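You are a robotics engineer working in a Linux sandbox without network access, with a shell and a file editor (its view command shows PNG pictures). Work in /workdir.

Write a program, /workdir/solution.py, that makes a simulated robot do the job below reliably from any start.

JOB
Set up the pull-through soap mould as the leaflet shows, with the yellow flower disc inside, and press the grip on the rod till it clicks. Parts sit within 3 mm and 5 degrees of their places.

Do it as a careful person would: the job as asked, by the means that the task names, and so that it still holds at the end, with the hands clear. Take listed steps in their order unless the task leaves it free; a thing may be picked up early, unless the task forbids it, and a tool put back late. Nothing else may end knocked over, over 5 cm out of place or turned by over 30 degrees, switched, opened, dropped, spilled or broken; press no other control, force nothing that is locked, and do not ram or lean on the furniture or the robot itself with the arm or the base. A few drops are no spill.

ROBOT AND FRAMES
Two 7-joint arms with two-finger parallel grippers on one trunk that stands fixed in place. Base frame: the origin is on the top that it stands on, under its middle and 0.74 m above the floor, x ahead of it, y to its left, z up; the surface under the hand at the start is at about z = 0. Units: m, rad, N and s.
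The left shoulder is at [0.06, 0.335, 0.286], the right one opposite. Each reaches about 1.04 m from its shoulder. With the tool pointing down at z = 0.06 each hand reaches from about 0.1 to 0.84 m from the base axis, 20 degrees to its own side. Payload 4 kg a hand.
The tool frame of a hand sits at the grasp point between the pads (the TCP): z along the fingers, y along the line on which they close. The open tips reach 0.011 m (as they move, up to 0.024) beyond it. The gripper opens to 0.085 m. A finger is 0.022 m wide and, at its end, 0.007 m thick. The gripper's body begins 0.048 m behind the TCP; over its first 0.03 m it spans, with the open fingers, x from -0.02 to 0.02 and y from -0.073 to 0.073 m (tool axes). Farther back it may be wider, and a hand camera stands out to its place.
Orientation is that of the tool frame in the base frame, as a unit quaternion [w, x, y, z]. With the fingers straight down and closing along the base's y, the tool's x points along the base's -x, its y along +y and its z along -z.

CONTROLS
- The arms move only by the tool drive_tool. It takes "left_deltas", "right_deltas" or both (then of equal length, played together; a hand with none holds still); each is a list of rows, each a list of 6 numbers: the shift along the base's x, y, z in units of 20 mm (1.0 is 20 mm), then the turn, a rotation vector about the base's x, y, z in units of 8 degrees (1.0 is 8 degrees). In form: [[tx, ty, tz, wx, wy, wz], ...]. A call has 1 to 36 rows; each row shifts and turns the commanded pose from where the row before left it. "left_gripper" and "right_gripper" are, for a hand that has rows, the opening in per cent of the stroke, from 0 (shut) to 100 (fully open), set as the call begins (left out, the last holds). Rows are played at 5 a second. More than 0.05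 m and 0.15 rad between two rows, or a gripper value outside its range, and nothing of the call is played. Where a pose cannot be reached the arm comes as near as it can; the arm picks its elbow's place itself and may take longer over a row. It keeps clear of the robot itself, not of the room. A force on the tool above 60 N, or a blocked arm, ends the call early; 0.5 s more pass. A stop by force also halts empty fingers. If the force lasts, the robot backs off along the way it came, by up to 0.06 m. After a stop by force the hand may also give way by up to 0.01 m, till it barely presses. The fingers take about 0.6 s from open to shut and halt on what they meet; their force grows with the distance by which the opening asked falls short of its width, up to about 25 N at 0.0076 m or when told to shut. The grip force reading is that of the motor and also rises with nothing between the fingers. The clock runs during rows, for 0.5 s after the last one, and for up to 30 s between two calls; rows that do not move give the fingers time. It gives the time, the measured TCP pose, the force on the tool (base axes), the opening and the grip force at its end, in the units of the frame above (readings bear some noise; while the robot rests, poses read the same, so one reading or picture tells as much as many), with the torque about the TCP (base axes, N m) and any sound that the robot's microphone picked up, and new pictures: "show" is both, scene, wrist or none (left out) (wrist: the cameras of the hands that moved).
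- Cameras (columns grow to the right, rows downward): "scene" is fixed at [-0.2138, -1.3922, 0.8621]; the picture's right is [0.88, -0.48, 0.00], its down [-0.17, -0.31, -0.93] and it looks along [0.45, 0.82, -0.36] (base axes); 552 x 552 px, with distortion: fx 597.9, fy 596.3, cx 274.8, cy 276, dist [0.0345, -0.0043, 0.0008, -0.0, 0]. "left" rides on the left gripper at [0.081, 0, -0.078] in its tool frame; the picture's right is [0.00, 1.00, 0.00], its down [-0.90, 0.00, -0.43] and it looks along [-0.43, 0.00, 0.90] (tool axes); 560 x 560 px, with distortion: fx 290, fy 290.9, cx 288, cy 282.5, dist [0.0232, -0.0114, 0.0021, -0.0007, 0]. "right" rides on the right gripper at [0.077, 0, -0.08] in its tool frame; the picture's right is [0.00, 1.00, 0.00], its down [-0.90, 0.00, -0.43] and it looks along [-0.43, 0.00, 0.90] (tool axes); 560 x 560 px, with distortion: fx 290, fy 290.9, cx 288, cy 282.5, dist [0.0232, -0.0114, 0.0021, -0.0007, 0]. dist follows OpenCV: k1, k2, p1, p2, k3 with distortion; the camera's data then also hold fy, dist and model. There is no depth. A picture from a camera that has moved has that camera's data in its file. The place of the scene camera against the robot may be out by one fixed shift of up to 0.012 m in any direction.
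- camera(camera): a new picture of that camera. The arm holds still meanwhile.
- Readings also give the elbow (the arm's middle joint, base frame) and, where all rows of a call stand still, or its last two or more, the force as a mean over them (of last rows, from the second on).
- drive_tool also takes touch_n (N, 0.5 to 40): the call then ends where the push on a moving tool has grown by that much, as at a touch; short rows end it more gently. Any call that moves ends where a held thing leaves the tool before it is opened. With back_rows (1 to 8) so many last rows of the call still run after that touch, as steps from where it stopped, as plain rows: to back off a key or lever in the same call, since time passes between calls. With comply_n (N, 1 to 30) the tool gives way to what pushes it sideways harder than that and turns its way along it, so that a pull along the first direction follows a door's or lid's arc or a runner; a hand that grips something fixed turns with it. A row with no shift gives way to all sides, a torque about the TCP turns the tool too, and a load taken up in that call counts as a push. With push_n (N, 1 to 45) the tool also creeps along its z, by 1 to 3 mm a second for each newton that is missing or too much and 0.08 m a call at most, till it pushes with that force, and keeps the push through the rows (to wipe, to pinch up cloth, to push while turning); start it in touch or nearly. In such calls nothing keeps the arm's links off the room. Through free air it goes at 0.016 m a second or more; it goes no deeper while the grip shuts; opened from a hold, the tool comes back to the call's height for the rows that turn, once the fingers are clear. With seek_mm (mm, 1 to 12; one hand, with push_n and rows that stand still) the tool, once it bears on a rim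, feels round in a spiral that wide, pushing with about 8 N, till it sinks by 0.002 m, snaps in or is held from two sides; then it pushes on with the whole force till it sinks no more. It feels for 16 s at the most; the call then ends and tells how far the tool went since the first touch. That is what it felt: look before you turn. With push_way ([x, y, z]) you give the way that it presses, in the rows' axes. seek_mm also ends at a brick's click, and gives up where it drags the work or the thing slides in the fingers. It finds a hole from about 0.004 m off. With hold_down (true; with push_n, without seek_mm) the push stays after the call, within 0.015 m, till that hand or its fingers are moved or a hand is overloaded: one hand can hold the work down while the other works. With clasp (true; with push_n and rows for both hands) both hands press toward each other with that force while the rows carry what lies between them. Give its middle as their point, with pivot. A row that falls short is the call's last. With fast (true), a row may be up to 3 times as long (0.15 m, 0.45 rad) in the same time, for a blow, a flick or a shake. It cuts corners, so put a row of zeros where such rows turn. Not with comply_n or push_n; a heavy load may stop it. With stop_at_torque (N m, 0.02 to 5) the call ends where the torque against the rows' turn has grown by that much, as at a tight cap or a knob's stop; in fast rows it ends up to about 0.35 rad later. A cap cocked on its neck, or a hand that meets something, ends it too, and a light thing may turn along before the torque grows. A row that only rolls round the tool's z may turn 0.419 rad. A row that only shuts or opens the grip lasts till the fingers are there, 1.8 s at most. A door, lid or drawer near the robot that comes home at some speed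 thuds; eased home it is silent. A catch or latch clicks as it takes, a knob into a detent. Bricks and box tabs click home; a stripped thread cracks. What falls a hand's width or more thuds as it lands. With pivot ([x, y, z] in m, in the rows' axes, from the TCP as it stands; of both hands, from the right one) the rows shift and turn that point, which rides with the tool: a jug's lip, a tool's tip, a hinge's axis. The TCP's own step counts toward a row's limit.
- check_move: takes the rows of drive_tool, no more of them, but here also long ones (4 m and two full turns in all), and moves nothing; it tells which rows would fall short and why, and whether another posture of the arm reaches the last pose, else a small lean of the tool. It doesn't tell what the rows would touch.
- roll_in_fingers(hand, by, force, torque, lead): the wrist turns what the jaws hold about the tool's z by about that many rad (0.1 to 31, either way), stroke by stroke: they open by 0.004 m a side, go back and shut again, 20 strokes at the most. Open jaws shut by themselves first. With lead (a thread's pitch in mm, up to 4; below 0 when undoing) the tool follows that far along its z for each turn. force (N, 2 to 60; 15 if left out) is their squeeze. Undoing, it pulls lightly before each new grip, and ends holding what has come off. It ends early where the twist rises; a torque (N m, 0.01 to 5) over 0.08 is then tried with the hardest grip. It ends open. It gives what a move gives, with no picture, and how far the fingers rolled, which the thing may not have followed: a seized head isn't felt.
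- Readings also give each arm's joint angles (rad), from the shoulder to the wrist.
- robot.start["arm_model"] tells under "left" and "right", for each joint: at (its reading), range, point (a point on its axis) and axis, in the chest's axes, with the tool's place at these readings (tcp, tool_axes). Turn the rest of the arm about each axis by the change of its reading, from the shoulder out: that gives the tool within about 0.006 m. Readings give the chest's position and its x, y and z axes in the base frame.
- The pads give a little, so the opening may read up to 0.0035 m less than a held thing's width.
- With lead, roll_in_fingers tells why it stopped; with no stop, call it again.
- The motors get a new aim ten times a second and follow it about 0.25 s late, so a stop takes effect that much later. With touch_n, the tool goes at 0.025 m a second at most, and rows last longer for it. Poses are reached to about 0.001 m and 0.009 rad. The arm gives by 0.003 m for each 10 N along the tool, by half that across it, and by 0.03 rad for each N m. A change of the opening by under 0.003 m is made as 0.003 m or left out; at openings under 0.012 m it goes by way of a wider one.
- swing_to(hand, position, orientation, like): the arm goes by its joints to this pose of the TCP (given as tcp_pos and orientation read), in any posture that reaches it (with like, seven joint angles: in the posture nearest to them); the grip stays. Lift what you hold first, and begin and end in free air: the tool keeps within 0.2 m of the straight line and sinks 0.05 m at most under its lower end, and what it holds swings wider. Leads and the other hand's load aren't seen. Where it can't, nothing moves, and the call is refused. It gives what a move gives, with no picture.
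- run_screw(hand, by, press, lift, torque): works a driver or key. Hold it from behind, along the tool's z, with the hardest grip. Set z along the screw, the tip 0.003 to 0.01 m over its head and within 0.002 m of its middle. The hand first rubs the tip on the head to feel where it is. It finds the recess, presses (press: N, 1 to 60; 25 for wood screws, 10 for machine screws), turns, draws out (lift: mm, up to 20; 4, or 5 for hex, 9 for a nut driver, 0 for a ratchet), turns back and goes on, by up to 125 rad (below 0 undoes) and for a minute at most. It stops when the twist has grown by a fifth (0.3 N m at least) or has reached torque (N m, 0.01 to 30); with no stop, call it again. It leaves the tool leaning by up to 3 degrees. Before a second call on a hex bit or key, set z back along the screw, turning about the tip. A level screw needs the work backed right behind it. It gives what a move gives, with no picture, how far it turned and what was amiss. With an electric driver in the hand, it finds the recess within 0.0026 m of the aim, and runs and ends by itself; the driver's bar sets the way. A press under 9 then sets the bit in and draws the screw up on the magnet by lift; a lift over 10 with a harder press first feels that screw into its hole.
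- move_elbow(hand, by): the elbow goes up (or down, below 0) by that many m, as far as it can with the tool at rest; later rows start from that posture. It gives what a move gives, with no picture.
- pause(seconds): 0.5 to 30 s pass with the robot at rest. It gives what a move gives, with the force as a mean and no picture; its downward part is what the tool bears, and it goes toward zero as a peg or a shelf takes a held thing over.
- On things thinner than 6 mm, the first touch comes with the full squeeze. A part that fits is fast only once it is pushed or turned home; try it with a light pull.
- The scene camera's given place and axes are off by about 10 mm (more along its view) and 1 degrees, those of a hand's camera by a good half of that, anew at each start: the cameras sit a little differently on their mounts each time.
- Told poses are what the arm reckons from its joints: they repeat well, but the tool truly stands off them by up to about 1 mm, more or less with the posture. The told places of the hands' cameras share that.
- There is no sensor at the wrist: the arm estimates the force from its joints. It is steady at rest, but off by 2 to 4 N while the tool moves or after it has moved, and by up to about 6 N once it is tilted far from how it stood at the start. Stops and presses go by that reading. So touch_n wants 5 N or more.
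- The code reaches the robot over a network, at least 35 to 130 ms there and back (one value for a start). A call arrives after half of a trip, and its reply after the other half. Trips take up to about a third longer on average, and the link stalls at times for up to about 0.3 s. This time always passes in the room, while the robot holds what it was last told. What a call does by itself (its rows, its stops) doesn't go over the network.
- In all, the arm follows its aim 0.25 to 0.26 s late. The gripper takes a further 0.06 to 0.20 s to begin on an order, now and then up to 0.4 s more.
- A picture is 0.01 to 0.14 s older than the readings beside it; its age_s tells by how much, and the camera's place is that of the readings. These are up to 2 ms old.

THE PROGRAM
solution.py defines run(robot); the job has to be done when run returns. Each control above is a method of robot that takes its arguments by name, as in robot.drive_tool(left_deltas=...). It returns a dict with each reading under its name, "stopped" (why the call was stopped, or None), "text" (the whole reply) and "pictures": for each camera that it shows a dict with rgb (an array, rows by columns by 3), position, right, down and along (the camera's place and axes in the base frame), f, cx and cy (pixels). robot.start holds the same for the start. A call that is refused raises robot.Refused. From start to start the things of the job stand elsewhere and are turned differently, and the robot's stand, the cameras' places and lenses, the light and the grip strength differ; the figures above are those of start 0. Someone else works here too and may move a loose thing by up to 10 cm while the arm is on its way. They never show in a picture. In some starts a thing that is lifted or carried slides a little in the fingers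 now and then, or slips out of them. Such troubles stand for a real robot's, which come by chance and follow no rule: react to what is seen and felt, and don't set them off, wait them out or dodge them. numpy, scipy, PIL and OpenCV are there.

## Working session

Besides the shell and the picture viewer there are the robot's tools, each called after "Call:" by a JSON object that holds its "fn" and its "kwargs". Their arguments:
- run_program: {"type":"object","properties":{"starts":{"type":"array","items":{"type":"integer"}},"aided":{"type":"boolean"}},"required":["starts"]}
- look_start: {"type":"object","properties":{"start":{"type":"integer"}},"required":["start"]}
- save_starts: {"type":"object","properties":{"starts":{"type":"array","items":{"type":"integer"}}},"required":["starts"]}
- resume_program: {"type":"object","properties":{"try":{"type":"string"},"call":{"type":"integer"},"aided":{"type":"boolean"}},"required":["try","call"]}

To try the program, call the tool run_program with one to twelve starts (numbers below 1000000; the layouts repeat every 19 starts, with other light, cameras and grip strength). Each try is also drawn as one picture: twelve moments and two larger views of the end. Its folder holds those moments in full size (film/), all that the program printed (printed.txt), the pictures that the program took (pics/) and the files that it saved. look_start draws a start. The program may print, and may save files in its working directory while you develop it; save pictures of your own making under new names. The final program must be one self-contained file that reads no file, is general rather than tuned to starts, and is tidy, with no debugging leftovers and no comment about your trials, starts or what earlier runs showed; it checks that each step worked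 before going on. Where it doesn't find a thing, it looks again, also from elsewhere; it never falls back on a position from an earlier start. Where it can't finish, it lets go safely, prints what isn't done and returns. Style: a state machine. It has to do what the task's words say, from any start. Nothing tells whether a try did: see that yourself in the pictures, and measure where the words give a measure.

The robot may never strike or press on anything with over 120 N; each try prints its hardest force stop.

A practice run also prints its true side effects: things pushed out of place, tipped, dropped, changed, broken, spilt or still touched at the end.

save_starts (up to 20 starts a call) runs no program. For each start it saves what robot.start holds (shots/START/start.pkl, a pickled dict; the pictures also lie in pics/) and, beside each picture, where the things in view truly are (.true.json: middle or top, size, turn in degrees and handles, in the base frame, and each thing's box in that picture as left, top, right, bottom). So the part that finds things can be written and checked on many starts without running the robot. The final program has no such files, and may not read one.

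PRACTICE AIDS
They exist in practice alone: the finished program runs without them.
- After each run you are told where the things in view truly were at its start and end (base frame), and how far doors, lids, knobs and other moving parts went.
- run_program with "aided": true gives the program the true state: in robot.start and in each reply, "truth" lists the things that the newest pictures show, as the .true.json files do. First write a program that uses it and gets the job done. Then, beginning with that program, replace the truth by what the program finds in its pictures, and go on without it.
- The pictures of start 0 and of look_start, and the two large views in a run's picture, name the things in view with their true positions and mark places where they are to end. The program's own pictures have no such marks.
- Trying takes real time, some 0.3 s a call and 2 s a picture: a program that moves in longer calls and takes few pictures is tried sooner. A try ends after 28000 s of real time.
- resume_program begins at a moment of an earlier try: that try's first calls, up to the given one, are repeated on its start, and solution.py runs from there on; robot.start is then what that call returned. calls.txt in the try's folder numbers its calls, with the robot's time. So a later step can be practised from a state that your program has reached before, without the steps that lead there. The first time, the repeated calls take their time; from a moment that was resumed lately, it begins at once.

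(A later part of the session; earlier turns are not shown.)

View /workdir/v/a.png

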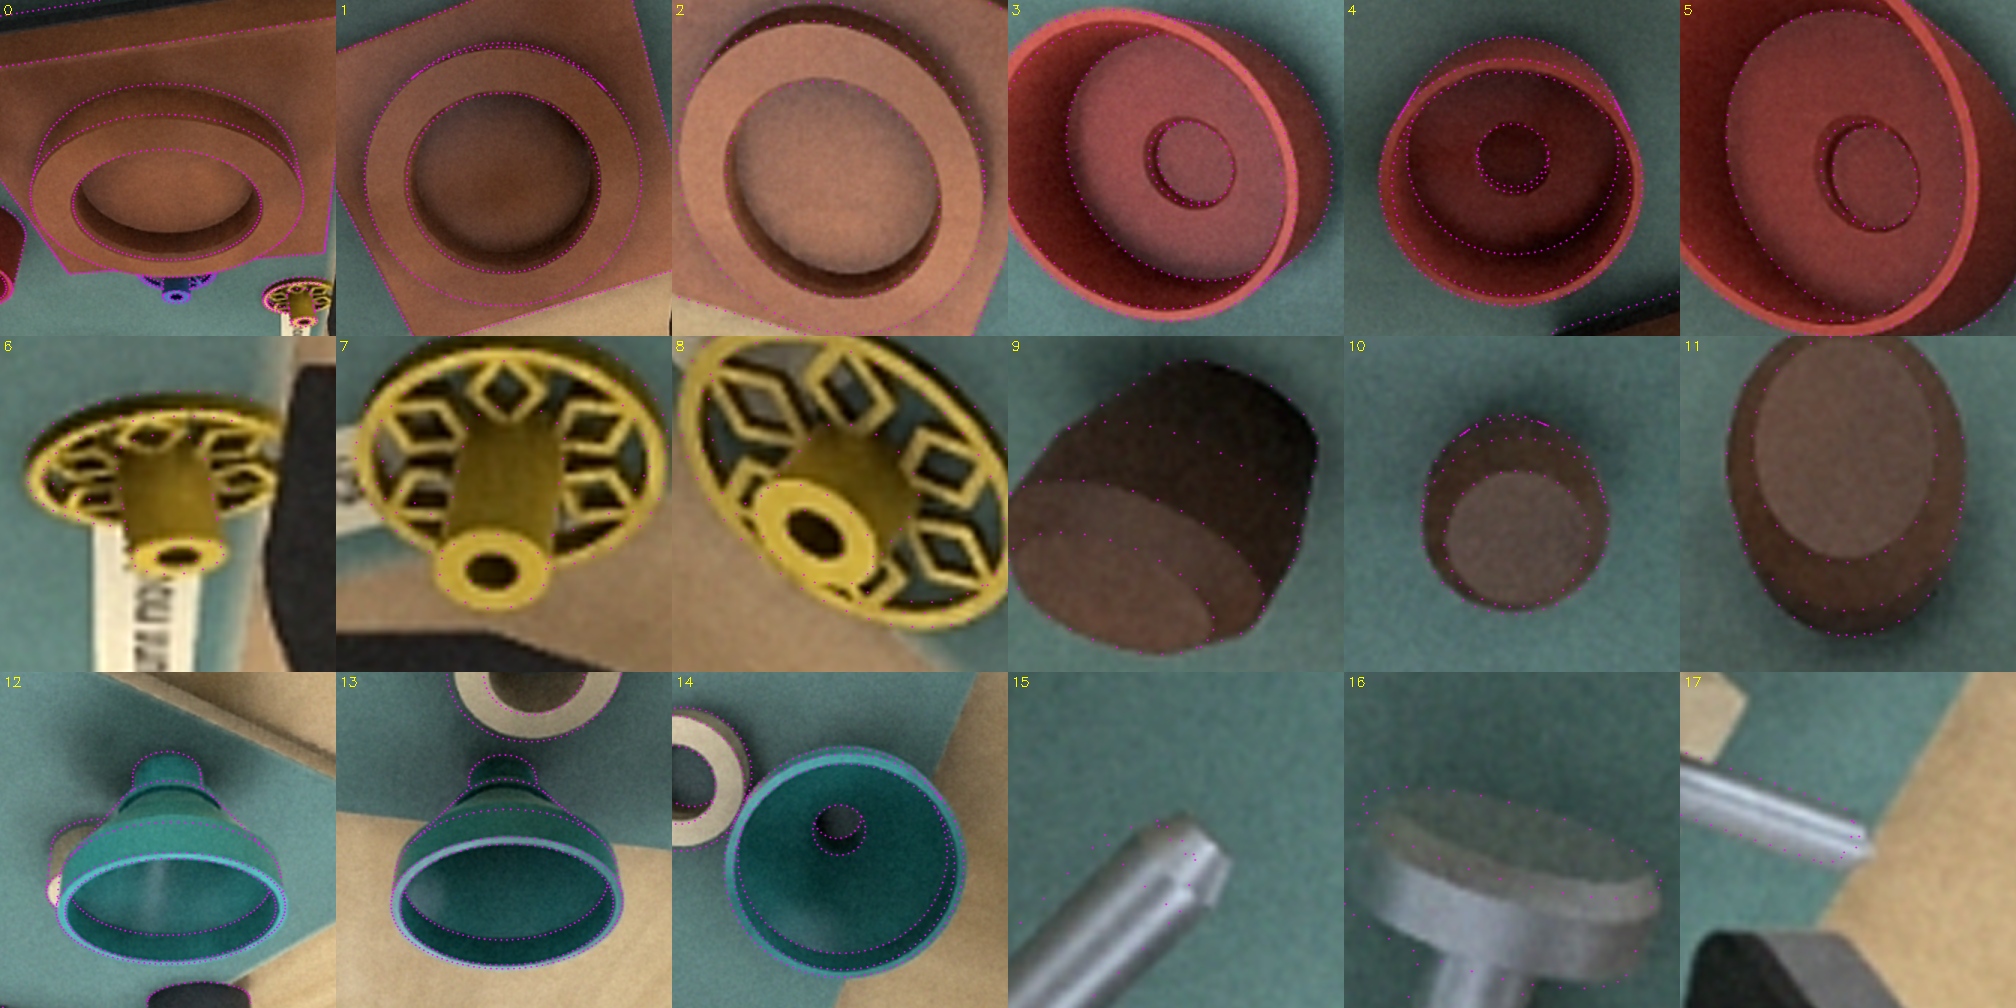

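```bash
cd /workdir && ls -la . src && cat src/a_base.py src/b_shapes.py
```

```text
.:
total 116
drwxr-xr-x  9 agent agent  4096 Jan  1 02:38 .
drwxr-xr-x 22 root  root   4096 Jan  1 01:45 ..
drwxr-xr-x  2 agent agent  4096 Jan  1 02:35 __pycache__
-rw-r--r--  1 agent agent   196 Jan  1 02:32 build.py
-rw-r--r--  1 agent agent 32732 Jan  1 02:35 core.py
-rw-r--r--  1 agent agent  2494 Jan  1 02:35 dev2.py
-rw-r--r--  1 agent agent  2547 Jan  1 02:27 devlib.py
-rw-r--r--  1 agent agent  2061 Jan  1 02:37 dv.py
-rw-r--r--  1 agent agent  1499 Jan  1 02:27 kin.py
-rw-r--r--  1 agent agent   705 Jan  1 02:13 mont.py
drwxr-xr-x  2 agent agent  4096 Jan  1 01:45 pics
drwxr-xr-x  9 agent agent  4096 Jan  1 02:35 runs
drwxr-xr-x 21 agent agent  4096 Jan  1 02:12 shots
-rw-r--r--  1 agent agent   776 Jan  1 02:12 show_truth.py
-rw-r--r--  1 agent agent  1126 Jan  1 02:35 solution.py
drwxr-xr-x  2 agent agent  4096 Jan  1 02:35 src
drwxr-xr-x  3 agent agent  4096 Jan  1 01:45 start0
-rw-r--r--  1 agent agent   477 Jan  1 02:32 t1.py
-rw-r--r--  1 agent agent   607 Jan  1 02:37 t2.py
-rw-r--r--  1 agent agent  2575 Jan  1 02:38 t3.py
-rw-r--r--  1 agent agent  1432 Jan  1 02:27 tri.py
drwxr-xr-x  2 agent agent  4096 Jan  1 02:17 v

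src:
total 52
drwxr-xr-x 2 agent agent  4096 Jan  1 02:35 .
drwxr-xr-x 9 agent agent  4096 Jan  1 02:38 ..
-rw-r--r-- 1 agent agent  9354 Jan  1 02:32 a_base.py
-rw-r--r-- 1 agent agent  4749 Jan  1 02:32 b_shapes.py
-rw-r--r-- 1 agent agent 10346 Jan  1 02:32 c_fit.py
-rw-r--r-- 1 agent agent  8283 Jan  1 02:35 e_plan.py
import itertools

import cv2
import numpy as np
from scipy.spatial.transform import Rotation

MM = 0.001
UP = np.array([0.0, 0.0, 1.0])
SIDES = ("left", "right")


# ----------------------------------------------------------------------------
# Poses (4 x 4 matrices in the base frame)
# ----------------------------------------------------------------------------

def unit(v):
    return v / np.maximum(np.linalg.norm(v, axis=-1, keepdims=True), 1e-12)


def norm(v):
    return float(np.linalg.norm(v))


def rotation(vector):
    return cv2.Rodrigues(np.asarray(vector, float))[0]


def rotation_vector(matrix):
    return Rotation.from_matrix(matrix).as_rotvec()


def about(axis, degrees):
    return rotation(np.eye(3)["xyz".index(axis)] * np.radians(degrees))


def pose(position=(0, 0, 0), axes=None):
    t = np.eye(4)
    t[:3, 3] = position
    if axes is not None:
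        t[:3, :3] = axes
    return t


def inverse(t):
    return pose(-t[:3, :3].T @ t[:3, 3], t[:3, :3].T)


def apply(t, points):
    return np.asarray(points) @ t[:3, :3].T + t[:3, 3]


def shifted(t, by):
    return pose(t[:3, 3] + by, t[:3, :3])


def swing(a, b):
    """The shortest rotation that takes direction a to direction b."""
    axis = np.cross(a, b)
    if norm(axis) < 1e-9:
        return np.eye(3) if a @ b > 0 else rotation(np.pi * unit(np.cross(a, a[[1, 2, 0]] + [0.1, 0.2, 0.4])))
    return rotation(unit(axis) * np.arctan2(norm(axis), a @ b))


def angle(a, b):
    return float(np.degrees(np.arctan2(norm(np.cross(a, b)), a @ b)))


def heading(degrees):
    return np.array([np.cos(np.radians(degrees)), np.sin(np.radians(degrees)), 0.0])


def bearing(v):
    return float(np.degrees(np.arctan2(v[1], v[0])))


def leaning(azimuth, lean):
    """Tool axes with the camera toward azimuth and the hand leaning that way."""
    return about("z", azimuth) @ about("y", lean) @ np.diag([1.0, -1.0, -1.0])


# ----------------------------------------------------------------------------
# The robot's shape and kinematics
# ----------------------------------------------------------------------------

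STROKE = 0.085
CAMERA_PLACE = np.array([0.079, 0.0, -0.079])
CAMERA_VIEW = np.array([-0.431, 0.0, 0.902])


def fingertip(opening):
    """How far the fingertips reach beyond the TCP at this opening."""
    return np.sqrt(0.0575 ** 2 - (opening / 2 - 0.0057) ** 2) - 0.033


def hand_boxes(opening):
    """The hand as boxes (pose in the tool frame, half sizes); the two pads come first."""
    def box(centre, half):
        return pose(centre), np.array(half)

    def bar(a, b, width, thickness):
        a, b = np.array(a), np.array(b)
        return pose((a + b) / 2, swing(UP, unit(b - a))), np.array([width, thickness, norm(b - a) / 2])

    w, tip = opening / 2, fingertip(opening)
    knuckle = np.arctan2(-0.0061, 0.0315) + 0.8 * (1 - opening / STROKE)
    y, z = 0.0306 + 0.032 * np.cos(knuckle), -0.0835 + 0.032 * np.sin(knuckle)
    boxes = [box((0, s * (w + 0.00375), tip - 0.019), (0.011, 0.00375, 0.019)) for s in (1, -1)]
    for s in (1, -1):
        boxes += [box((0, s * (w + 0.0105), tip - 0.032), (0.009, 0.0035, 0.017)),
                  box((0, s * (w + 0.0165), tip - 0.048), (0.0135, 0.0145, 0.009)),
                  bar((0, s * 0.0132, -0.0775), (0, s * (w + 0.0075), tip - 0.041), 0.0195, 0.006),
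                  bar((0, s * y, z - 0.005), (0, s * (w + 0.0255), tip - 0.047), 0.012, 0.0065),
                  bar((0, s * 0.0306, -0.0835), (0, s * y, z), 0.012, 0.007)]
    return boxes + [box((0, 0, -0.081), (0.029, 0.04, 0.018)),
                    box((0, 0, -0.122), (0.0375, 0.0375, 0.023)),
                    (pose(CAMERA_PLACE - 0.012 * CAMERA_VIEW, about("y", -25.5)), np.array([0.014, 0.014, 0.013])),
                    bar((0.084, 0, -0.09), (0.04, 0, -0.135), 0.006, 0.006),
                    box((0.05, 0, -0.153), (0.022, 0.046, 0.014))]


def box_points(frame, half, pitch):
    """Points on the surface of a box."""
    steps = [np.linspace(-h, h, int(np.ceil(2 * h / pitch)) + 1) for h in half]
    grid = np.array(list(itertools.product(*steps)))
    return apply(frame, grid[(np.abs(grid) >= half - 1e-9).any(axis=1)])


class Kinematics:
    """Forward and inverse kinematics of one arm, for many postures at a time."""

    def __init__(self, start, side):
        model = start["arm_model"][side]
        chest = pose(start["chest position"], np.array(start["chest axes"]).T)
        self.rest = np.array(model["at"])
        self.limits = np.array(model["range"])
        self.points = apply(chest, model["point"])
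        self.axes = unit(np.array(model["axis"]) @ chest[:3, :3].T)
        self.tool = chest @ pose(model["tcp"], Rotation.from_matrix(np.array(model["tool_axes"]).T).as_matrix())
        self.skew = np.array([np.cross(np.eye(3), a) for a in self.axes])
        tool, points, axes = (a[0] for a in self.forward(np.zeros((1, 7))))
        self.shoulder = np.r_[points[0, :2], points[1, 2]]
        self.lengths = np.diff([points[1, 2], points[3, 2], points[5, 2], tool[2, 3]])
        self.signs = np.sign(np.r_[axes[::2, 2], axes[1::2, 1]])[[0, 4, 1, 5, 2, 6, 3]]
        self.zero_axes = tool[:3, :3]

    def forward(self, q):
        """Tool poses, and a point and the axis of each joint."""
        d = (q - self.rest)[:, :, None, None]
        turns = np.eye(3) + np.sin(d) * self.skew + (1 - np.cos(d)) * (self.skew @ self.skew)
        r, t = np.broadcast_to(np.eye(3), (len(q), 3, 3)), np.zeros((len(q), 3))
        points, axes = np.empty((len(q), 7, 3)), np.empty((len(q), 7, 3))
        for i in range(7):
            points[:, i], axes[:, i] = r @ self.points[i] + t, r @ self.axes[i]
            r = r @ turns[:, i]
            t = points[:, i] - r @ self.points[i]
        tool = np.tile(np.eye(4), (len(q), 1, 1))
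        tool[:, :3, :3], tool[:, :3, 3] = r @ self.tool[:3, :3], r @ self.tool[:3, 3] + t
        return tool, points, axes

    def follow(self, q, goals, rounds=4):
        """Postures at the goals by the least joint motion, as the arm itself moves."""
        for _ in range(rounds):
            tool, points, axes = self.forward(q)
            turn = Rotation.from_matrix(goals[:, :3, :3] @ tool[:, :3, :3].transpose(0, 2, 1)).as_rotvec()
            error = np.hstack([goals[:, :3, 3] - tool[:, :3, 3], turn])
            jt = np.concatenate([np.cross(axes, tool[:, None, :3, 3] - points), axes], axis=2)
            q = q + (jt @ np.linalg.solve(jt.transpose(0, 2, 1) @ jt + 1e-5 * np.eye(6), error[..., None]))[..., 0]
        return q, np.abs(error).max(axis=1) < 0.002

    def slack(self, q):
        """The least distance of any joint from the ends of its range."""
        return np.minimum(q - self.limits[:, 0], self.limits[:, 1] - q).min(axis=-1)

    def solve(self, goals, swivels=(0, -15, 15, -30, 30, -50, 50)):
        """Postures for tool poses, taking shoulder and wrist as ball joints.

        Gives the postures that lie within the joints' ranges, the index of the
        goal of each, and by how many degrees its elbow is swung from the top.
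        """
        upper, fore, hand = self.lengths
        index, swivel = (a.ravel() for a in np.meshgrid(np.arange(len(goals)), swivels, indexing="ij"))
        reach = goals[index, :3, 3] - hand * goals[index, :3, 2] - self.shoulder
        span = np.linalg.norm(reach, axis=1, keepdims=True)
        along = reach / span
        top = unit(UP - along * along[:, 2:])
        out = top * np.cos(np.radians(swivel))[:, None] + np.cross(along, top) * np.sin(np.radians(swivel))[:, None]
        foot = (upper ** 2 - fore ** 2 + span ** 2) / (2 * span)
        elbow = foot * along + np.sqrt(np.maximum(upper ** 2 - foot ** 2, 0)) * out
        z = unit(elbow)
        y = unit(np.cross(out, along))
        arm = np.stack([np.cross(y, z), y, z], axis=2)
        z = unit(reach - elbow)
        forearm = np.stack([np.cross(y, z), y, z], axis=2)
        bend = np.arccos(np.clip(np.sum(arm[:, :, 2] * z, axis=1), -1, 1))
        wrist = forearm.transpose(0, 2, 1) @ goals[index, :3, :3] @ self.zero_axes.T

        def ball(m, s):
            return np.stack([np.arctan2(s * m[:, 1, 2], s * m[:, 0, 2]), s * np.arccos(np.clip(m[:, 2, 2], -1, 1)),
                             np.arctan2(s * m[:, 2, 1], -s * m[:, 2, 0])], axis=1)

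        q = np.vstack([np.hstack([ball(arm, a), bend[:, None], ball(wrist, b)])
                       for a in (1, -1) for b in (1, -1)]) * self.signs
        good = (self.slack(q) > 0.05) & np.tile(span[:, 0] < upper + fore - 0.01, 4)
        return q[good], np.tile(index, 4)[good], np.tile(swivel, 4)[good]

    def links(self, q):
        """Tool poses, and the arm from the shoulder to the flange as balls (centres, radii)."""
        tool, p, a = self.forward(q)
        flange = tool[:, :3, 3] - 0.17 * tool[:, :3, 2]

        def chain(u, v, n):
            return [u + (v - u) * k / n for k in range(1, n)]

        balls = (chain(p[:, 1], p[:, 3], 8) + [p[:, 3] + 0.03 * a[:, 3], p[:, 3] - 0.03 * a[:, 3]]
                 + chain(p[:, 3], p[:, 5], 7) + [p[:, 5] + 0.025 * a[:, 5], p[:, 5] - 0.025 * a[:, 5]]
                 + chain(p[:, 5], flange, 4) + [flange])
        radii = np.array([0.058] * 7 + [0.058] * 2 + [0.052] * 6 + [0.047] * 2 + [0.052, 0.048, 0.044, 0.044])
        return tool, np.stack(balls, axis=1), radii


# ----------------------------------------------------------------------------
# The kit's parts as solids of revolution
# ----------------------------------------------------------------------------

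class Shape:
    """A solid turned about z from outlines of (radius, height) in mm, with an optional square plate."""

    def __init__(self, *outlines, plate=None):
        rings = [np.array(o, float) * MM for o in outlines]
        self.a = np.vstack(rings)
        self.b = np.vstack([np.roll(r, -1, axis=0) for r in rings])
        self.plate = None if plate is None else np.array(plate) * MM
        self.height, self.radius = self.a[:, 1].max(), self.a[:, 0].max()
        turn = np.linspace(0, 2 * np.pi, 16, endpoint=False)
        corners = cv2.convexHull(np.vstack([self.a, self.a * [0, 1]]).astype(np.float32))[:, 0]
        self.hull = np.array([[r * np.cos(t), r * np.sin(t), z] for r, z in corners if r > 0 for t in turn])
        if plate:
            self.hull = np.vstack([self.hull, self.corners()])

    def corners(self):
        w, h = self.plate
        return np.array(list(itertools.product((-w, w), (-w, w), (0, h))))

    def hit(self, origin, rays):
        """The least multiple of each ray from the origin that meets the turned surface."""
        (r0, z0), (r1, z1) = self.a.T, self.b.T
        dr, dz = r1 - r0, z1 - z0
        flat = np.abs(dz) < 1e-9
        slope = dr / np.where(flat, 1, dz)
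        at_origin = r0 + slope * (origin[2] - z0)
        d = rays[:, :, None]
        a = d[:, 0] ** 2 + d[:, 1] ** 2 - (slope * d[:, 2]) ** 2
        b = origin[0] * d[:, 0] + origin[1] * d[:, 1] - at_origin * slope * d[:, 2]
        c = origin[0] ** 2 + origin[1] ** 2 - at_origin ** 2
        with np.errstate(invalid="ignore", divide="ignore"):
            root = np.sqrt(b * b - a * c)
            t = np.where(flat, (z0 - origin[2]) / d[:, 2], np.stack([(-b - root) / a, (-b + root) / a]))
            share = np.where(flat, (np.hypot(origin[0] + t * d[:, 0], origin[1] + t * d[:, 1]) - r0) / dr,
                             (origin[2] + t * d[:, 2] - z0) / dz)
        return np.where((share >= 0) & (share <= 1) & (t > 0), t, np.inf).min(axis=(0, 2))

    def edges(self, eye, pitch):
        """Points and tangents of the creases and contours that an eye at this place sees."""
        points, tangents = [], []

        def line(u, v):
            n = int(norm(v - u) / pitch)
            points.append(u + (v - u) * ((np.arange(n) + 0.5) / max(n, 1))[:, None])
            tangents.append(np.tile(unit(v - u), (n, 1)))

        for (r, z), (r1, z1) in zip(self.a, self.b):
            if r > 0:
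                t = np.linspace(0, 2 * np.pi, max(8, int(2 * np.pi * r / pitch)), endpoint=False)
                points.append(np.stack([r * np.cos(t), r * np.sin(t), np.full(len(t), z)], axis=1))
                tangents.append(np.stack([-np.sin(t), np.cos(t), 0 * t], axis=1))
            if z1 > z:
                cosine = (r + (r1 - r) / (z1 - z) * (eye[2] - z)) / max(np.hypot(*eye[:2]), 1e-9)
                for side in (-1, 1) if abs(cosine) < 1 else ():
                    out = heading(bearing(eye) + side * np.degrees(np.arccos(cosine)))
                    line(r * out + z * UP, r1 * out + z1 * UP)
        if self.plate is not None:
            middle = UP * self.plate[1] / 2
            for u, v in itertools.combinations(self.corners(), 2):
                faces = u == v
                if faces.sum() == 2 and (((eye - u) * (u - middle))[faces] > 0).any():
                    line(u, v)
        points, tangents = np.vstack(points), np.vstack(tangents)
        distance = np.linalg.norm(points - eye, axis=1)
        seen = self.hit(eye, (points - eye) / distance[:, None]) > distance - 0.3 * MM
        return points[seen], tangents[seen]


def pattern_disc():
    return Shape([(3.5, 0), (7, 0), (7, 17), (3.5, 17)], [(19.2, 0), (21.5, 0), (21.5, 3), (19.2, 3)])


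SHAPES = {
    "foot": Shape([(0, 24), (30, 24), (30, 38), (43, 38), (43, 26), (0, 23)][::-1], plate=(55, 26)),
    "cap": Shape([(0, 0), (28.4, 0), (28.4, 28), (25.8, 28), (25.8, 7), (8.8, 7), (8.8, 3), (0, 3)]),
    "rod": Shape([(0, 0), (8, 0), (8, 4), (3, 4), (3, 184), (1.5, 186), (0, 186)]),
    "disc": pattern_disc(),
    "pipe": Shape([(22.5, 0), (25, 0), (25, 120), (22.5, 120)]),
    "collar": Shape([(26, 0), (28.6, 0), (28.6, 17), (11, 17), (11, 13), (26, 13)]),
    "spout": Shape([(7.5, 0), (10, 0), (10, 15), (14.5, 15), (28, 39), (28, 47), (25.8, 47), (25.8, 39), (7.5, 15)]),
    "grip": Shape([(4.5, 0), (8, 0), (11, 13), (11, 21), (8.3, 25), (0, 25), (0, 15), (3.2, 15), (3.2, 2)]),
    "star": pattern_disc(),
    "wheel": pattern_disc(),
    "ring": Shape([(11, 0), (19, 0), (19, 18), (11, 18)]),
}
```

```bash
cd /workdir && cat src/c_fit.py src/e_plan.py
```

```text
# ----------------------------------------------------------------------------
# Pictures, and fitting shapes to their edges
# ----------------------------------------------------------------------------

class View:
    """A hand camera's picture; mount is that camera's correction, screens are boxes that hide things."""

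    def __init__(self, picture, mount, screens=()):
        self.image = picture["rgb"].astype(np.float32)
        axes = np.stack([picture[k] for k in ("right", "down", "along")], axis=1)
        self.told = pose(picture["position"], Rotation.from_matrix(axes).as_matrix())
        self.matrix = np.array([[picture["f"], 0, picture["cx"]], [0, picture["fy"], picture["cy"]], [0, 0, 1]])
        self.distortion = np.array(picture["dist"], float)
        self.mount, self.screens, self.shift = mount, screens, np.zeros(3)

    @property
    def pose(self):
        return shifted(self.told @ self.mount, self.shift)

    def project(self, points):
        """Pixels of points; those far outside the field of view land outside the picture."""
        local = apply(inverse(self.pose), points)
        x, y = np.moveaxis(local[..., :2] / np.maximum(local[..., 2:], 1e-3), -1, 0)
        x, y = np.clip(x, -1.6, 1.6), np.clip(y, -1.6, 1.6)
        k1, k2, p1, p2, k3 = self.distortion
        r = x * x + y * y
        gain = 1 + np.minimum(r, 2.5) * (k1 + np.minimum(r, 2.5) * (k2 + np.minimum(r, 2.5) * k3))
        bent = np.stack([x * gain + 2 * p1 * x * y + p2 * (r + 2 * x * x),
                         y * gain + p1 * (r + 2 * y * y) + 2 * p2 * x * y], axis=-1)
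        return bent * np.diag(self.matrix)[:2] + self.matrix[:2, 2]

    def rays(self, pixels):
        flat = cv2.undistortPoints(np.array(pixels, float).reshape(-1, 1, 2), self.matrix, self.distortion)[:, 0]
        return unit(np.c_[flat, np.ones(len(flat))]) @ self.pose[:3, :3].T

    def on_level(self, pixels, z):
        """Where the rays through these pixels meet the level z."""
        eye, rays = self.pose[:3, 3], self.rays(pixels)
        return eye + rays * ((z - eye[2]) / np.minimum(rays[:, 2], -1e-3))[:, None]

    def within(self, pixels, margin=0):
        return ((pixels >= margin) & (pixels <= np.array(self.image.shape[1::-1]) - 1 - margin)).all(axis=-1)

    def hidden(self, points, others=()):
        """Which points lie behind a screen or behind one of the other bodies."""
        eye = self.pose[:3, 3]
        covered = np.zeros(len(points), bool)
        if len(self.screens):
            frames, halves = self.screens
            origin = np.einsum("bji,bj->bi", frames[:, :3, :3], eye - frames[:, :3, 3])[:, None]
            rays = (points - eye) @ frames[:, :3, :3] + 1e-12
            a, b = (-halves[:, None] - origin) / rays, (halves[:, None] - origin) / rays
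            enter, leave = np.minimum(a, b).max(axis=2), np.maximum(a, b).min(axis=2)
            covered = ((enter < leave) & (enter > 0) & (enter < 1)).any(axis=0)
        for body in others:
            rays = unit(points - eye)
            to_middle = body.middle - eye
            near = np.linalg.norm(np.cross(rays, to_middle), axis=1) < np.hypot(body.shape.radius, body.shape.height / 2)
            if near.any():
                local = apply(inverse(body.pose), eye)
                covered[near] |= (body.shape.hit(local, rays[near] @ body.pose[:3, :3])
                                  < np.linalg.norm(points[near] - eye, axis=1) - MM)
        return covered


def sample(image, pixels):
    flat = pixels.reshape(len(pixels), -1, 2).astype(np.float32)
    values = cv2.remap(image, flat, None, cv2.INTER_LINEAR, borderMode=cv2.BORDER_REPLICATE)
    return values.reshape(pixels.shape[:-1] + (-1,))


class Body:
    """A shape at a pose, with a prior: where it is expected, and how surely along and about which axes."""

    def __init__(self, name, where, spread=(30, 30, 30), swing_spread=(30, 30, 30), axes=None):
        self.name, self.shape, self.pose = name, SHAPES[name], where.copy()
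        self.support = 0.0
        self.expect(spread, swing_spread, axes)

    def expect(self, spread, swing_spread, axes=None):
        """Take the present pose as the expected one, give or take so many mm and degrees."""
        axes = np.eye(3) if axes is None else axes
        self.expected = self.pose.copy()
        self.certainty = np.zeros((6, 6))
        self.certainty[:3, :3] = axes / (np.array(spread) * MM) ** 2 @ axes.T
        self.certainty[3:, 3:] = axes / np.radians(swing_spread) ** 2 @ axes.T
        return self

    @property
    def place(self):
        return self.pose[:3, 3]

    @property
    def axis(self):
        return self.pose[:3, 2]

    @property
    def tilt(self):
        return angle(self.axis, UP)

    @property
    def middle(self):
        return self.at(self.shape.height / 2)

    def at(self, height):
        return self.place + height * self.axis

    def edges(self, view, others=(), pitch=3.0):
        """The visible edge points, their pixels and normals, and the pixels that they move per m."""
        camera = view.pose
        distance = norm(self.middle - camera[:3, 3])
        if not view.within(view.project(apply(self.pose, self.shape.hull))).any():
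            return None
        points, tangents = self.shape.edges(apply(inverse(self.pose), camera[:3, 3]),
                                            pitch * distance / view.matrix[0, 0])
        points, tangents = apply(self.pose, points), tangents @ self.pose[:3, :3].T
        moved = view.project(points + 1e-4 * np.vstack([np.zeros(3), np.eye(3)])[:, None])
        pixels, slopes = moved[0], (moved[1:] - moved[0]) / 1e-4
        along = np.einsum("nk,knj->nj", tangents, slopes)
        normals = unit(along)[:, ::-1] * [1, -1]
        keep = view.within(pixels, 4) & (np.linalg.norm(along, axis=1) * distance > 0.15 * view.matrix[0, 0])
        keep[keep] = ~view.hidden(points[keep], [b for b in others if b is not self])
        if keep.sum() < 8:
            return None
        return points[keep], pixels[keep], normals[keep], np.einsum("nj,knj->nk", normals, slopes)[keep]


def nearest_edges(image, pixels, normals, reach):
    """Along each normal, the offset in pixels of the likeliest edge and how clear it is (0 to 1)."""
    steps = np.arange(-reach - 1, reach + 1.01, 0.5)
    across = normals[:, None, None] * steps[:, None, None]
    along = (normals[:, ::-1] * [1, -1])[:, None, None] * np.array([-1.2, 0, 1.2])[:, None]
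    colours = sample(image, pixels[:, None, None] + across + along).mean(axis=2)
    slope = np.linalg.norm(colours[:, 2:] - colours[:, :-2], axis=2) / (25 + colours.mean(axis=(1, 2)))[:, None]
    before, here, after = slope[:, :-2], slope[:, 1:-1], slope[:, 2:]
    merit = np.where((here >= before) & (here > after), here, 0) * np.exp(-(steps[2:-2] / reach) ** 2)
    best = np.arange(len(pixels)), merit.argmax(axis=1)
    bend = np.minimum(before[best] - 2 * here[best] + after[best], -1e-9)
    offset = steps[2:-2][best[1]] + np.clip(0.25 * (before[best] - after[best]) / bend, -0.25, 0.25)
    return offset, np.where(merit[best] > 0, np.clip((here[best] - 0.02) / 0.1, 0, 1), 0)


def fit(bodies, views, reaches=(4, 3, 2, 2, 2), others=(), mounts=(), play=0.0, finder=None):
    """Move the bodies till their edges lie on those of the views.

    The given mounts are corrected along with them, and each view may shift by
    about play (m). Each body's support becomes the share of its edges found.
    """
    first_view, first_mount = 6 * len(bodies), 6 * len(bodies) + 3 * len(views)
    size = first_mount + 6 * len(mounts)
    for reach in reaches:
        matrix, vector = np.zeros((size, size)), np.zeros(size)

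        def prior(first, certainty, error):
            span = slice(first, first + len(error))
            matrix[span, span] += certainty
            vector[span] += certainty @ error

        for i, body in enumerate(bodies):
            prior(6 * i, body.certainty, np.r_[body.expected[:3, 3] - body.place,
                                               rotation_vector(body.expected[:3, :3] @ body.pose[:3, :3].T)])
            found = []
            for j, view in enumerate(views):
                edges = body.edges(view, list(bodies) + list(others))
                if edges is None:
                    continue
                points, pixels, normals, slopes = edges
                offset, clear = (finder(body, view, pixels, normals, reach) if finder
                                 else nearest_edges(view.image, pixels, normals, reach))
                weight = 0.5 * clear / (1 + (offset / (0.3 * reach)) ** 2)
                found.append(np.minimum(2 * clear, 1) * np.exp(-(offset / 0.9) ** 2))
                columns = [np.arange(6) + 6 * i, np.arange(3) + first_view + 3 * j]
                blocks = [slopes, np.cross(points - body.place, slopes), -slopes]
                for k, mount in enumerate(mounts):
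                    if mount is view.mount:
                        camera = view.pose
                        columns.append(np.arange(6) + first_mount + 6 * k)
                        blocks += [-slopes @ camera[:3, :3], -np.cross(points - camera[:3, 3], slopes) @ camera[:3, :3]]
                columns, jacobian = np.concatenate(columns), np.hstack(blocks)
                matrix[np.ix_(columns, columns)] += jacobian.T * weight @ jacobian
                vector[columns] += jacobian.T @ (weight * offset)
            body.support = float(np.concatenate(found).mean()) if found else 0.0
        for j, view in enumerate(views):
            prior(first_view + 3 * j, np.eye(3) / max(play, 1e-6) ** 2, -view.shift * (play > 0))
        for k, mount in enumerate(mounts):
            prior(first_mount + 6 * k, np.diag(1 / np.repeat([6 * MM, 0.015], 3) ** 2),
                  -np.r_[mount[:3, 3], rotation_vector(mount[:3, :3])])
        step = np.linalg.solve(matrix, vector)
        for i, body in enumerate(bodies):
            body.pose = pose(body.place + step[6 * i:6 * i + 3], rotation(step[6 * i + 3:6 * i + 6]) @ body.pose[:3, :3])
        for j, view in enumerate(views):
            view.shift = view.shift + step[first_view + 3 * j:][:3]
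        for k, mount in enumerate(mounts):
            change = step[first_mount + 6 * k:][:6]
            mount[:] = mount @ pose(change[:3], rotation(change[3:]))


# ----------------------------------------------------------------------------
# Obstacles and paths
# ----------------------------------------------------------------------------

class Block:
    """A box as an obstacle; extra is clearance that it asks for beyond the usual."""

    def __init__(self, frame, half, extra=0.0):
        self.inward, self.half, self.extra = inverse(frame), np.array(half), extra

    @classmethod
    def between(cls, low, high, frame=np.eye(4), extra=0.0):
        low, high = np.array(low), np.array(high)
        return cls(frame @ pose((low + high) / 2), (high - low) / 2, extra)

    def distance(self, points):
        over = np.abs(apply(self.inward, points)) - self.half
        return np.linalg.norm(np.maximum(over, 0), axis=-1) + np.minimum(over.max(axis=-1), 0) - self.extra


class Drum:
    """A cylinder along the z of its frame as an obstacle."""

    def __init__(self, frame, radius, low, high, extra=0.0):
        self.inward = inverse(frame @ pose(UP * (low + high) / 2))
        self.radius, self.half, self.extra = radius, (high - low) / 2, extra

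    def distance(self, points):
        local = apply(self.inward, points)
        out, over = np.hypot(local[..., 0], local[..., 1]) - self.radius, np.abs(local[..., 2]) - self.half
        return np.hypot(np.maximum(out, 0), np.maximum(over, 0)) + np.minimum(np.maximum(out, over), 0) - self.extra


class Balls:
    """An arm's links as an obstacle."""

    def __init__(self, centres, radii):
        self.centres, self.radii = centres, radii

    def distance(self, points):
        square = (points ** 2).sum(axis=-1)[..., None] - 2 * points @ self.centres.T + (self.centres ** 2).sum(axis=-1)
        return (np.sqrt(np.maximum(square, 0)) - self.radii).min(axis=-1)


def solids(body, extra=0.0):
    """A body as obstacles."""
    shape = body.shape
    drums = [Drum(body.pose, r * MM, low * MM, high * MM, extra)
             for r, low, high in DRUMS.get(body.name, [(shape.radius / MM, 0, shape.height / MM)])]
    if shape.plate is None:
        return drums
    w, h = shape.plate
    return drums + [Block.between((-w, -w, 0), (w, w, h), body.pose, extra)]


def hand_points(opening, pitch):
    """Points on the hand's surface in the tool frame."""
    return np.vstack([box_points(frame, half, pitch * (1 if half.min() < 0.012 else 1.6))
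                      for frame, half in hand_boxes(opening)])


def load_points(shape, grasp):
    """Points on a held shape in the tool frame."""
    turn = np.linspace(0, 2 * np.pi, 12, endpoint=False)
    steps = [a + (b - a) * t for a, b in zip(shape.a, shape.b) if b[1] > a[1]
             for t in np.linspace(0, 1, int((b[1] - a[1]) / 0.015) + 2)]
    points = np.array([[r * np.cos(t), r * np.sin(t), z] for r, z in steps for t in turn])
    if shape.plate is not None:
        w, h = shape.plate
        points = np.vstack([points, box_points(pose(UP * h / 2), np.array([w, w, h / 2]), 0.02)])
    return apply(grasp, points)


def clearance(obstacles, tools, points):
    """For each tool pose, the least distance of its points from the obstacles."""
    placed = points @ tools[:, :3, :3].transpose(0, 2, 1) + tools[:, None, :3, 3]
    middle = (points.min(axis=0) + points.max(axis=0)) / 2
    bound = np.linalg.norm(points - middle, axis=1).max()
    middles = tools[:, :3, :3] @ middle + tools[:, :3, 3]
    least = np.full(len(tools), 0.05)
    for obstacle in obstacles:
        near = obstacle.distance(middles) < bound + 0.05
        if near.any():
            least[near] = np.minimum(least[near], obstacle.distance(placed[near]).min(axis=1))
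    return least


class Space:
    """Tells how much room one arm has, with its hand and load, among given obstacles."""

    def __init__(self, kinematics, obstacles, points):
        self.kinematics, self.obstacles, self.points = kinematics, obstacles, points
        self.pedestal = pedestal(kinematics)

    def links_room(self, q):
        tools, centres, radii = self.kinematics.links(q)
        room = np.min([(o.distance(centres) - radii).min(axis=1) for o in self.obstacles], axis=0)
        room = np.minimum(room, (self.pedestal.distance(centres[:, 12:]) - radii[12:]).min(axis=1))
        hand = np.concatenate([tools[:, None, :3, 3] + tools[:, None, :3, :3] @ p
                               for p in ([0, 0, -0.02], [0.06, 0, -0.1], [0, 0, -0.1])], axis=1)
        fold = np.linalg.norm(hand[:, :, None] - centres[:, None, :7], axis=3).min(axis=(1, 2)) - 0.11
        return np.minimum(room, fold), tools

    def room(self, q):
        room, tools = self.links_room(q)
        return np.minimum(room, clearance(self.obstacles + [self.pedestal], tools, self.points))

    def path(self, start, goal, margin=0.02, rounds=250):
        """Postures joined by free straight lines in joint space, or None."""
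        ends = np.array([start, goal])
        room_at_ends = self.room(ends)

        def free(a, b):
            count = int(np.abs((b - a) * JOINT_WEIGHT).sum() / 0.025) + 2
            line = a + (b - a) * np.linspace(0, 1, count)[:, None]
            from_ends = np.abs((line[:, None] - ends) * JOINT_WEIGHT).sum(axis=2)
            needed = np.minimum(margin, (room_at_ends - 0.002 + 0.08 * from_ends).min(axis=1))
            return all((self.room(line[part]) >= needed[part]).all()
                       for part in (slice(count // 2 % 6, None, 6), slice(None)))

        if free(start, goal):
            return [start, goal]
        random = np.random.default_rng(0)
        low, high = self.kinematics.limits.T + [[0.08], [-0.08]]
        trees = [[(start, None)], [(goal, None)]]

        def nearest(tree, q):
            return min(tree, key=lambda node: norm((node[0] - q) * JOINT_WEIGHT))

        def branch(node):
            return [node[0]] + (branch(node[1]) if node[1] else [])

        for i in range(rounds):
            tree, other = trees[i % 2], trees[1 - i % 2]
            aim = start + (goal - start) * random.random() + random.normal(0, 0.3 + 0.6 * i / rounds, 7)
            if i < 12 or i % 10 < 2:
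                aim = tree[random.integers(len(tree))][0]
                lifted = shifted(self.kinematics.forward(aim[None])[0][0], random.normal([0, 0, 0.09], 0.04))
                aim = self.kinematics.follow(aim[None], lifted[None], 3)[0][0]
            aim = np.clip(aim, low, high)
            near = nearest(tree, aim)
            step = near[0] + (aim - near[0]) * min(1, 0.3 / max(norm((aim - near[0]) * JOINT_WEIGHT), 1e-6))
            if not free(near[0], step):
                continue
            tree.append((step, near))
            meeting = nearest(other, step)
            if free(step, meeting[0]):
                route = branch(tree[-1])[::-1] + branch(meeting)
                route = route[::-1] if i % 2 else route
                short, at = [route[0]], 0
                while at < len(route) - 1:
                    at = next(k for k in range(len(route) - 1, at, -1) if k == at + 1 or free(route[at], route[k]))
                    short.append(route[at])
                return short
        return None


JOINT_WEIGHT = np.array([0.35, 0.45, 0.3, 0.4, 0.25, 0.3, 0.1])
DRUMS = {"rod": [(8, 0, 4), (3, 0, 186)], "spout": [(10, 0, 15), (22, 15, 28), (28, 28, 47)],
         **{name: [(21.5, 0, 3), (7, 0, 17)] for name in ("disc", "star", "wheel")}}


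def pedestal(kinematics):
    return Drum(pose(kinematics.shoulder * [1, 1, 0]), 0.048, 0, 0.3)


def furniture(leaflet):
    """The bench, the robot's mast and the room; leaflet is the frame at the middle of the leaflet's lower edge."""
    shelf = leaflet[0, 3] - 0.04
    return [Block.between((-2, -2, -1), (2, 2, 0)),
            Block.between((-0.12, -0.045, 0), (0.085, 0.045, 0.14)),
            Drum(pose((0, 0, 0.1), about("y", -11)), 0.04, 0, 0.85),
            Block.between((0, -0.21, 0), (0.15, 0.21, 0.33), leaflet @ pose(axes=about("y", 35.5)), extra=0.003),
            Block.between((shelf, -2, 0.6), (2, 2, 2)),
            Block.between((shelf, -2, 0.48), (2, -0.38, 2)),
            Block.between((shelf, 0.62, 0.48), (2, 2, 2)),
            Block.between((shelf + 0.22, -2, 0), (2, 2, 2)),
            Block.between((-2, 0.71, 0), (2, 2, 2)),
            Block.between((-2, -2, 0), (2, -0.46, 0.22))]
```

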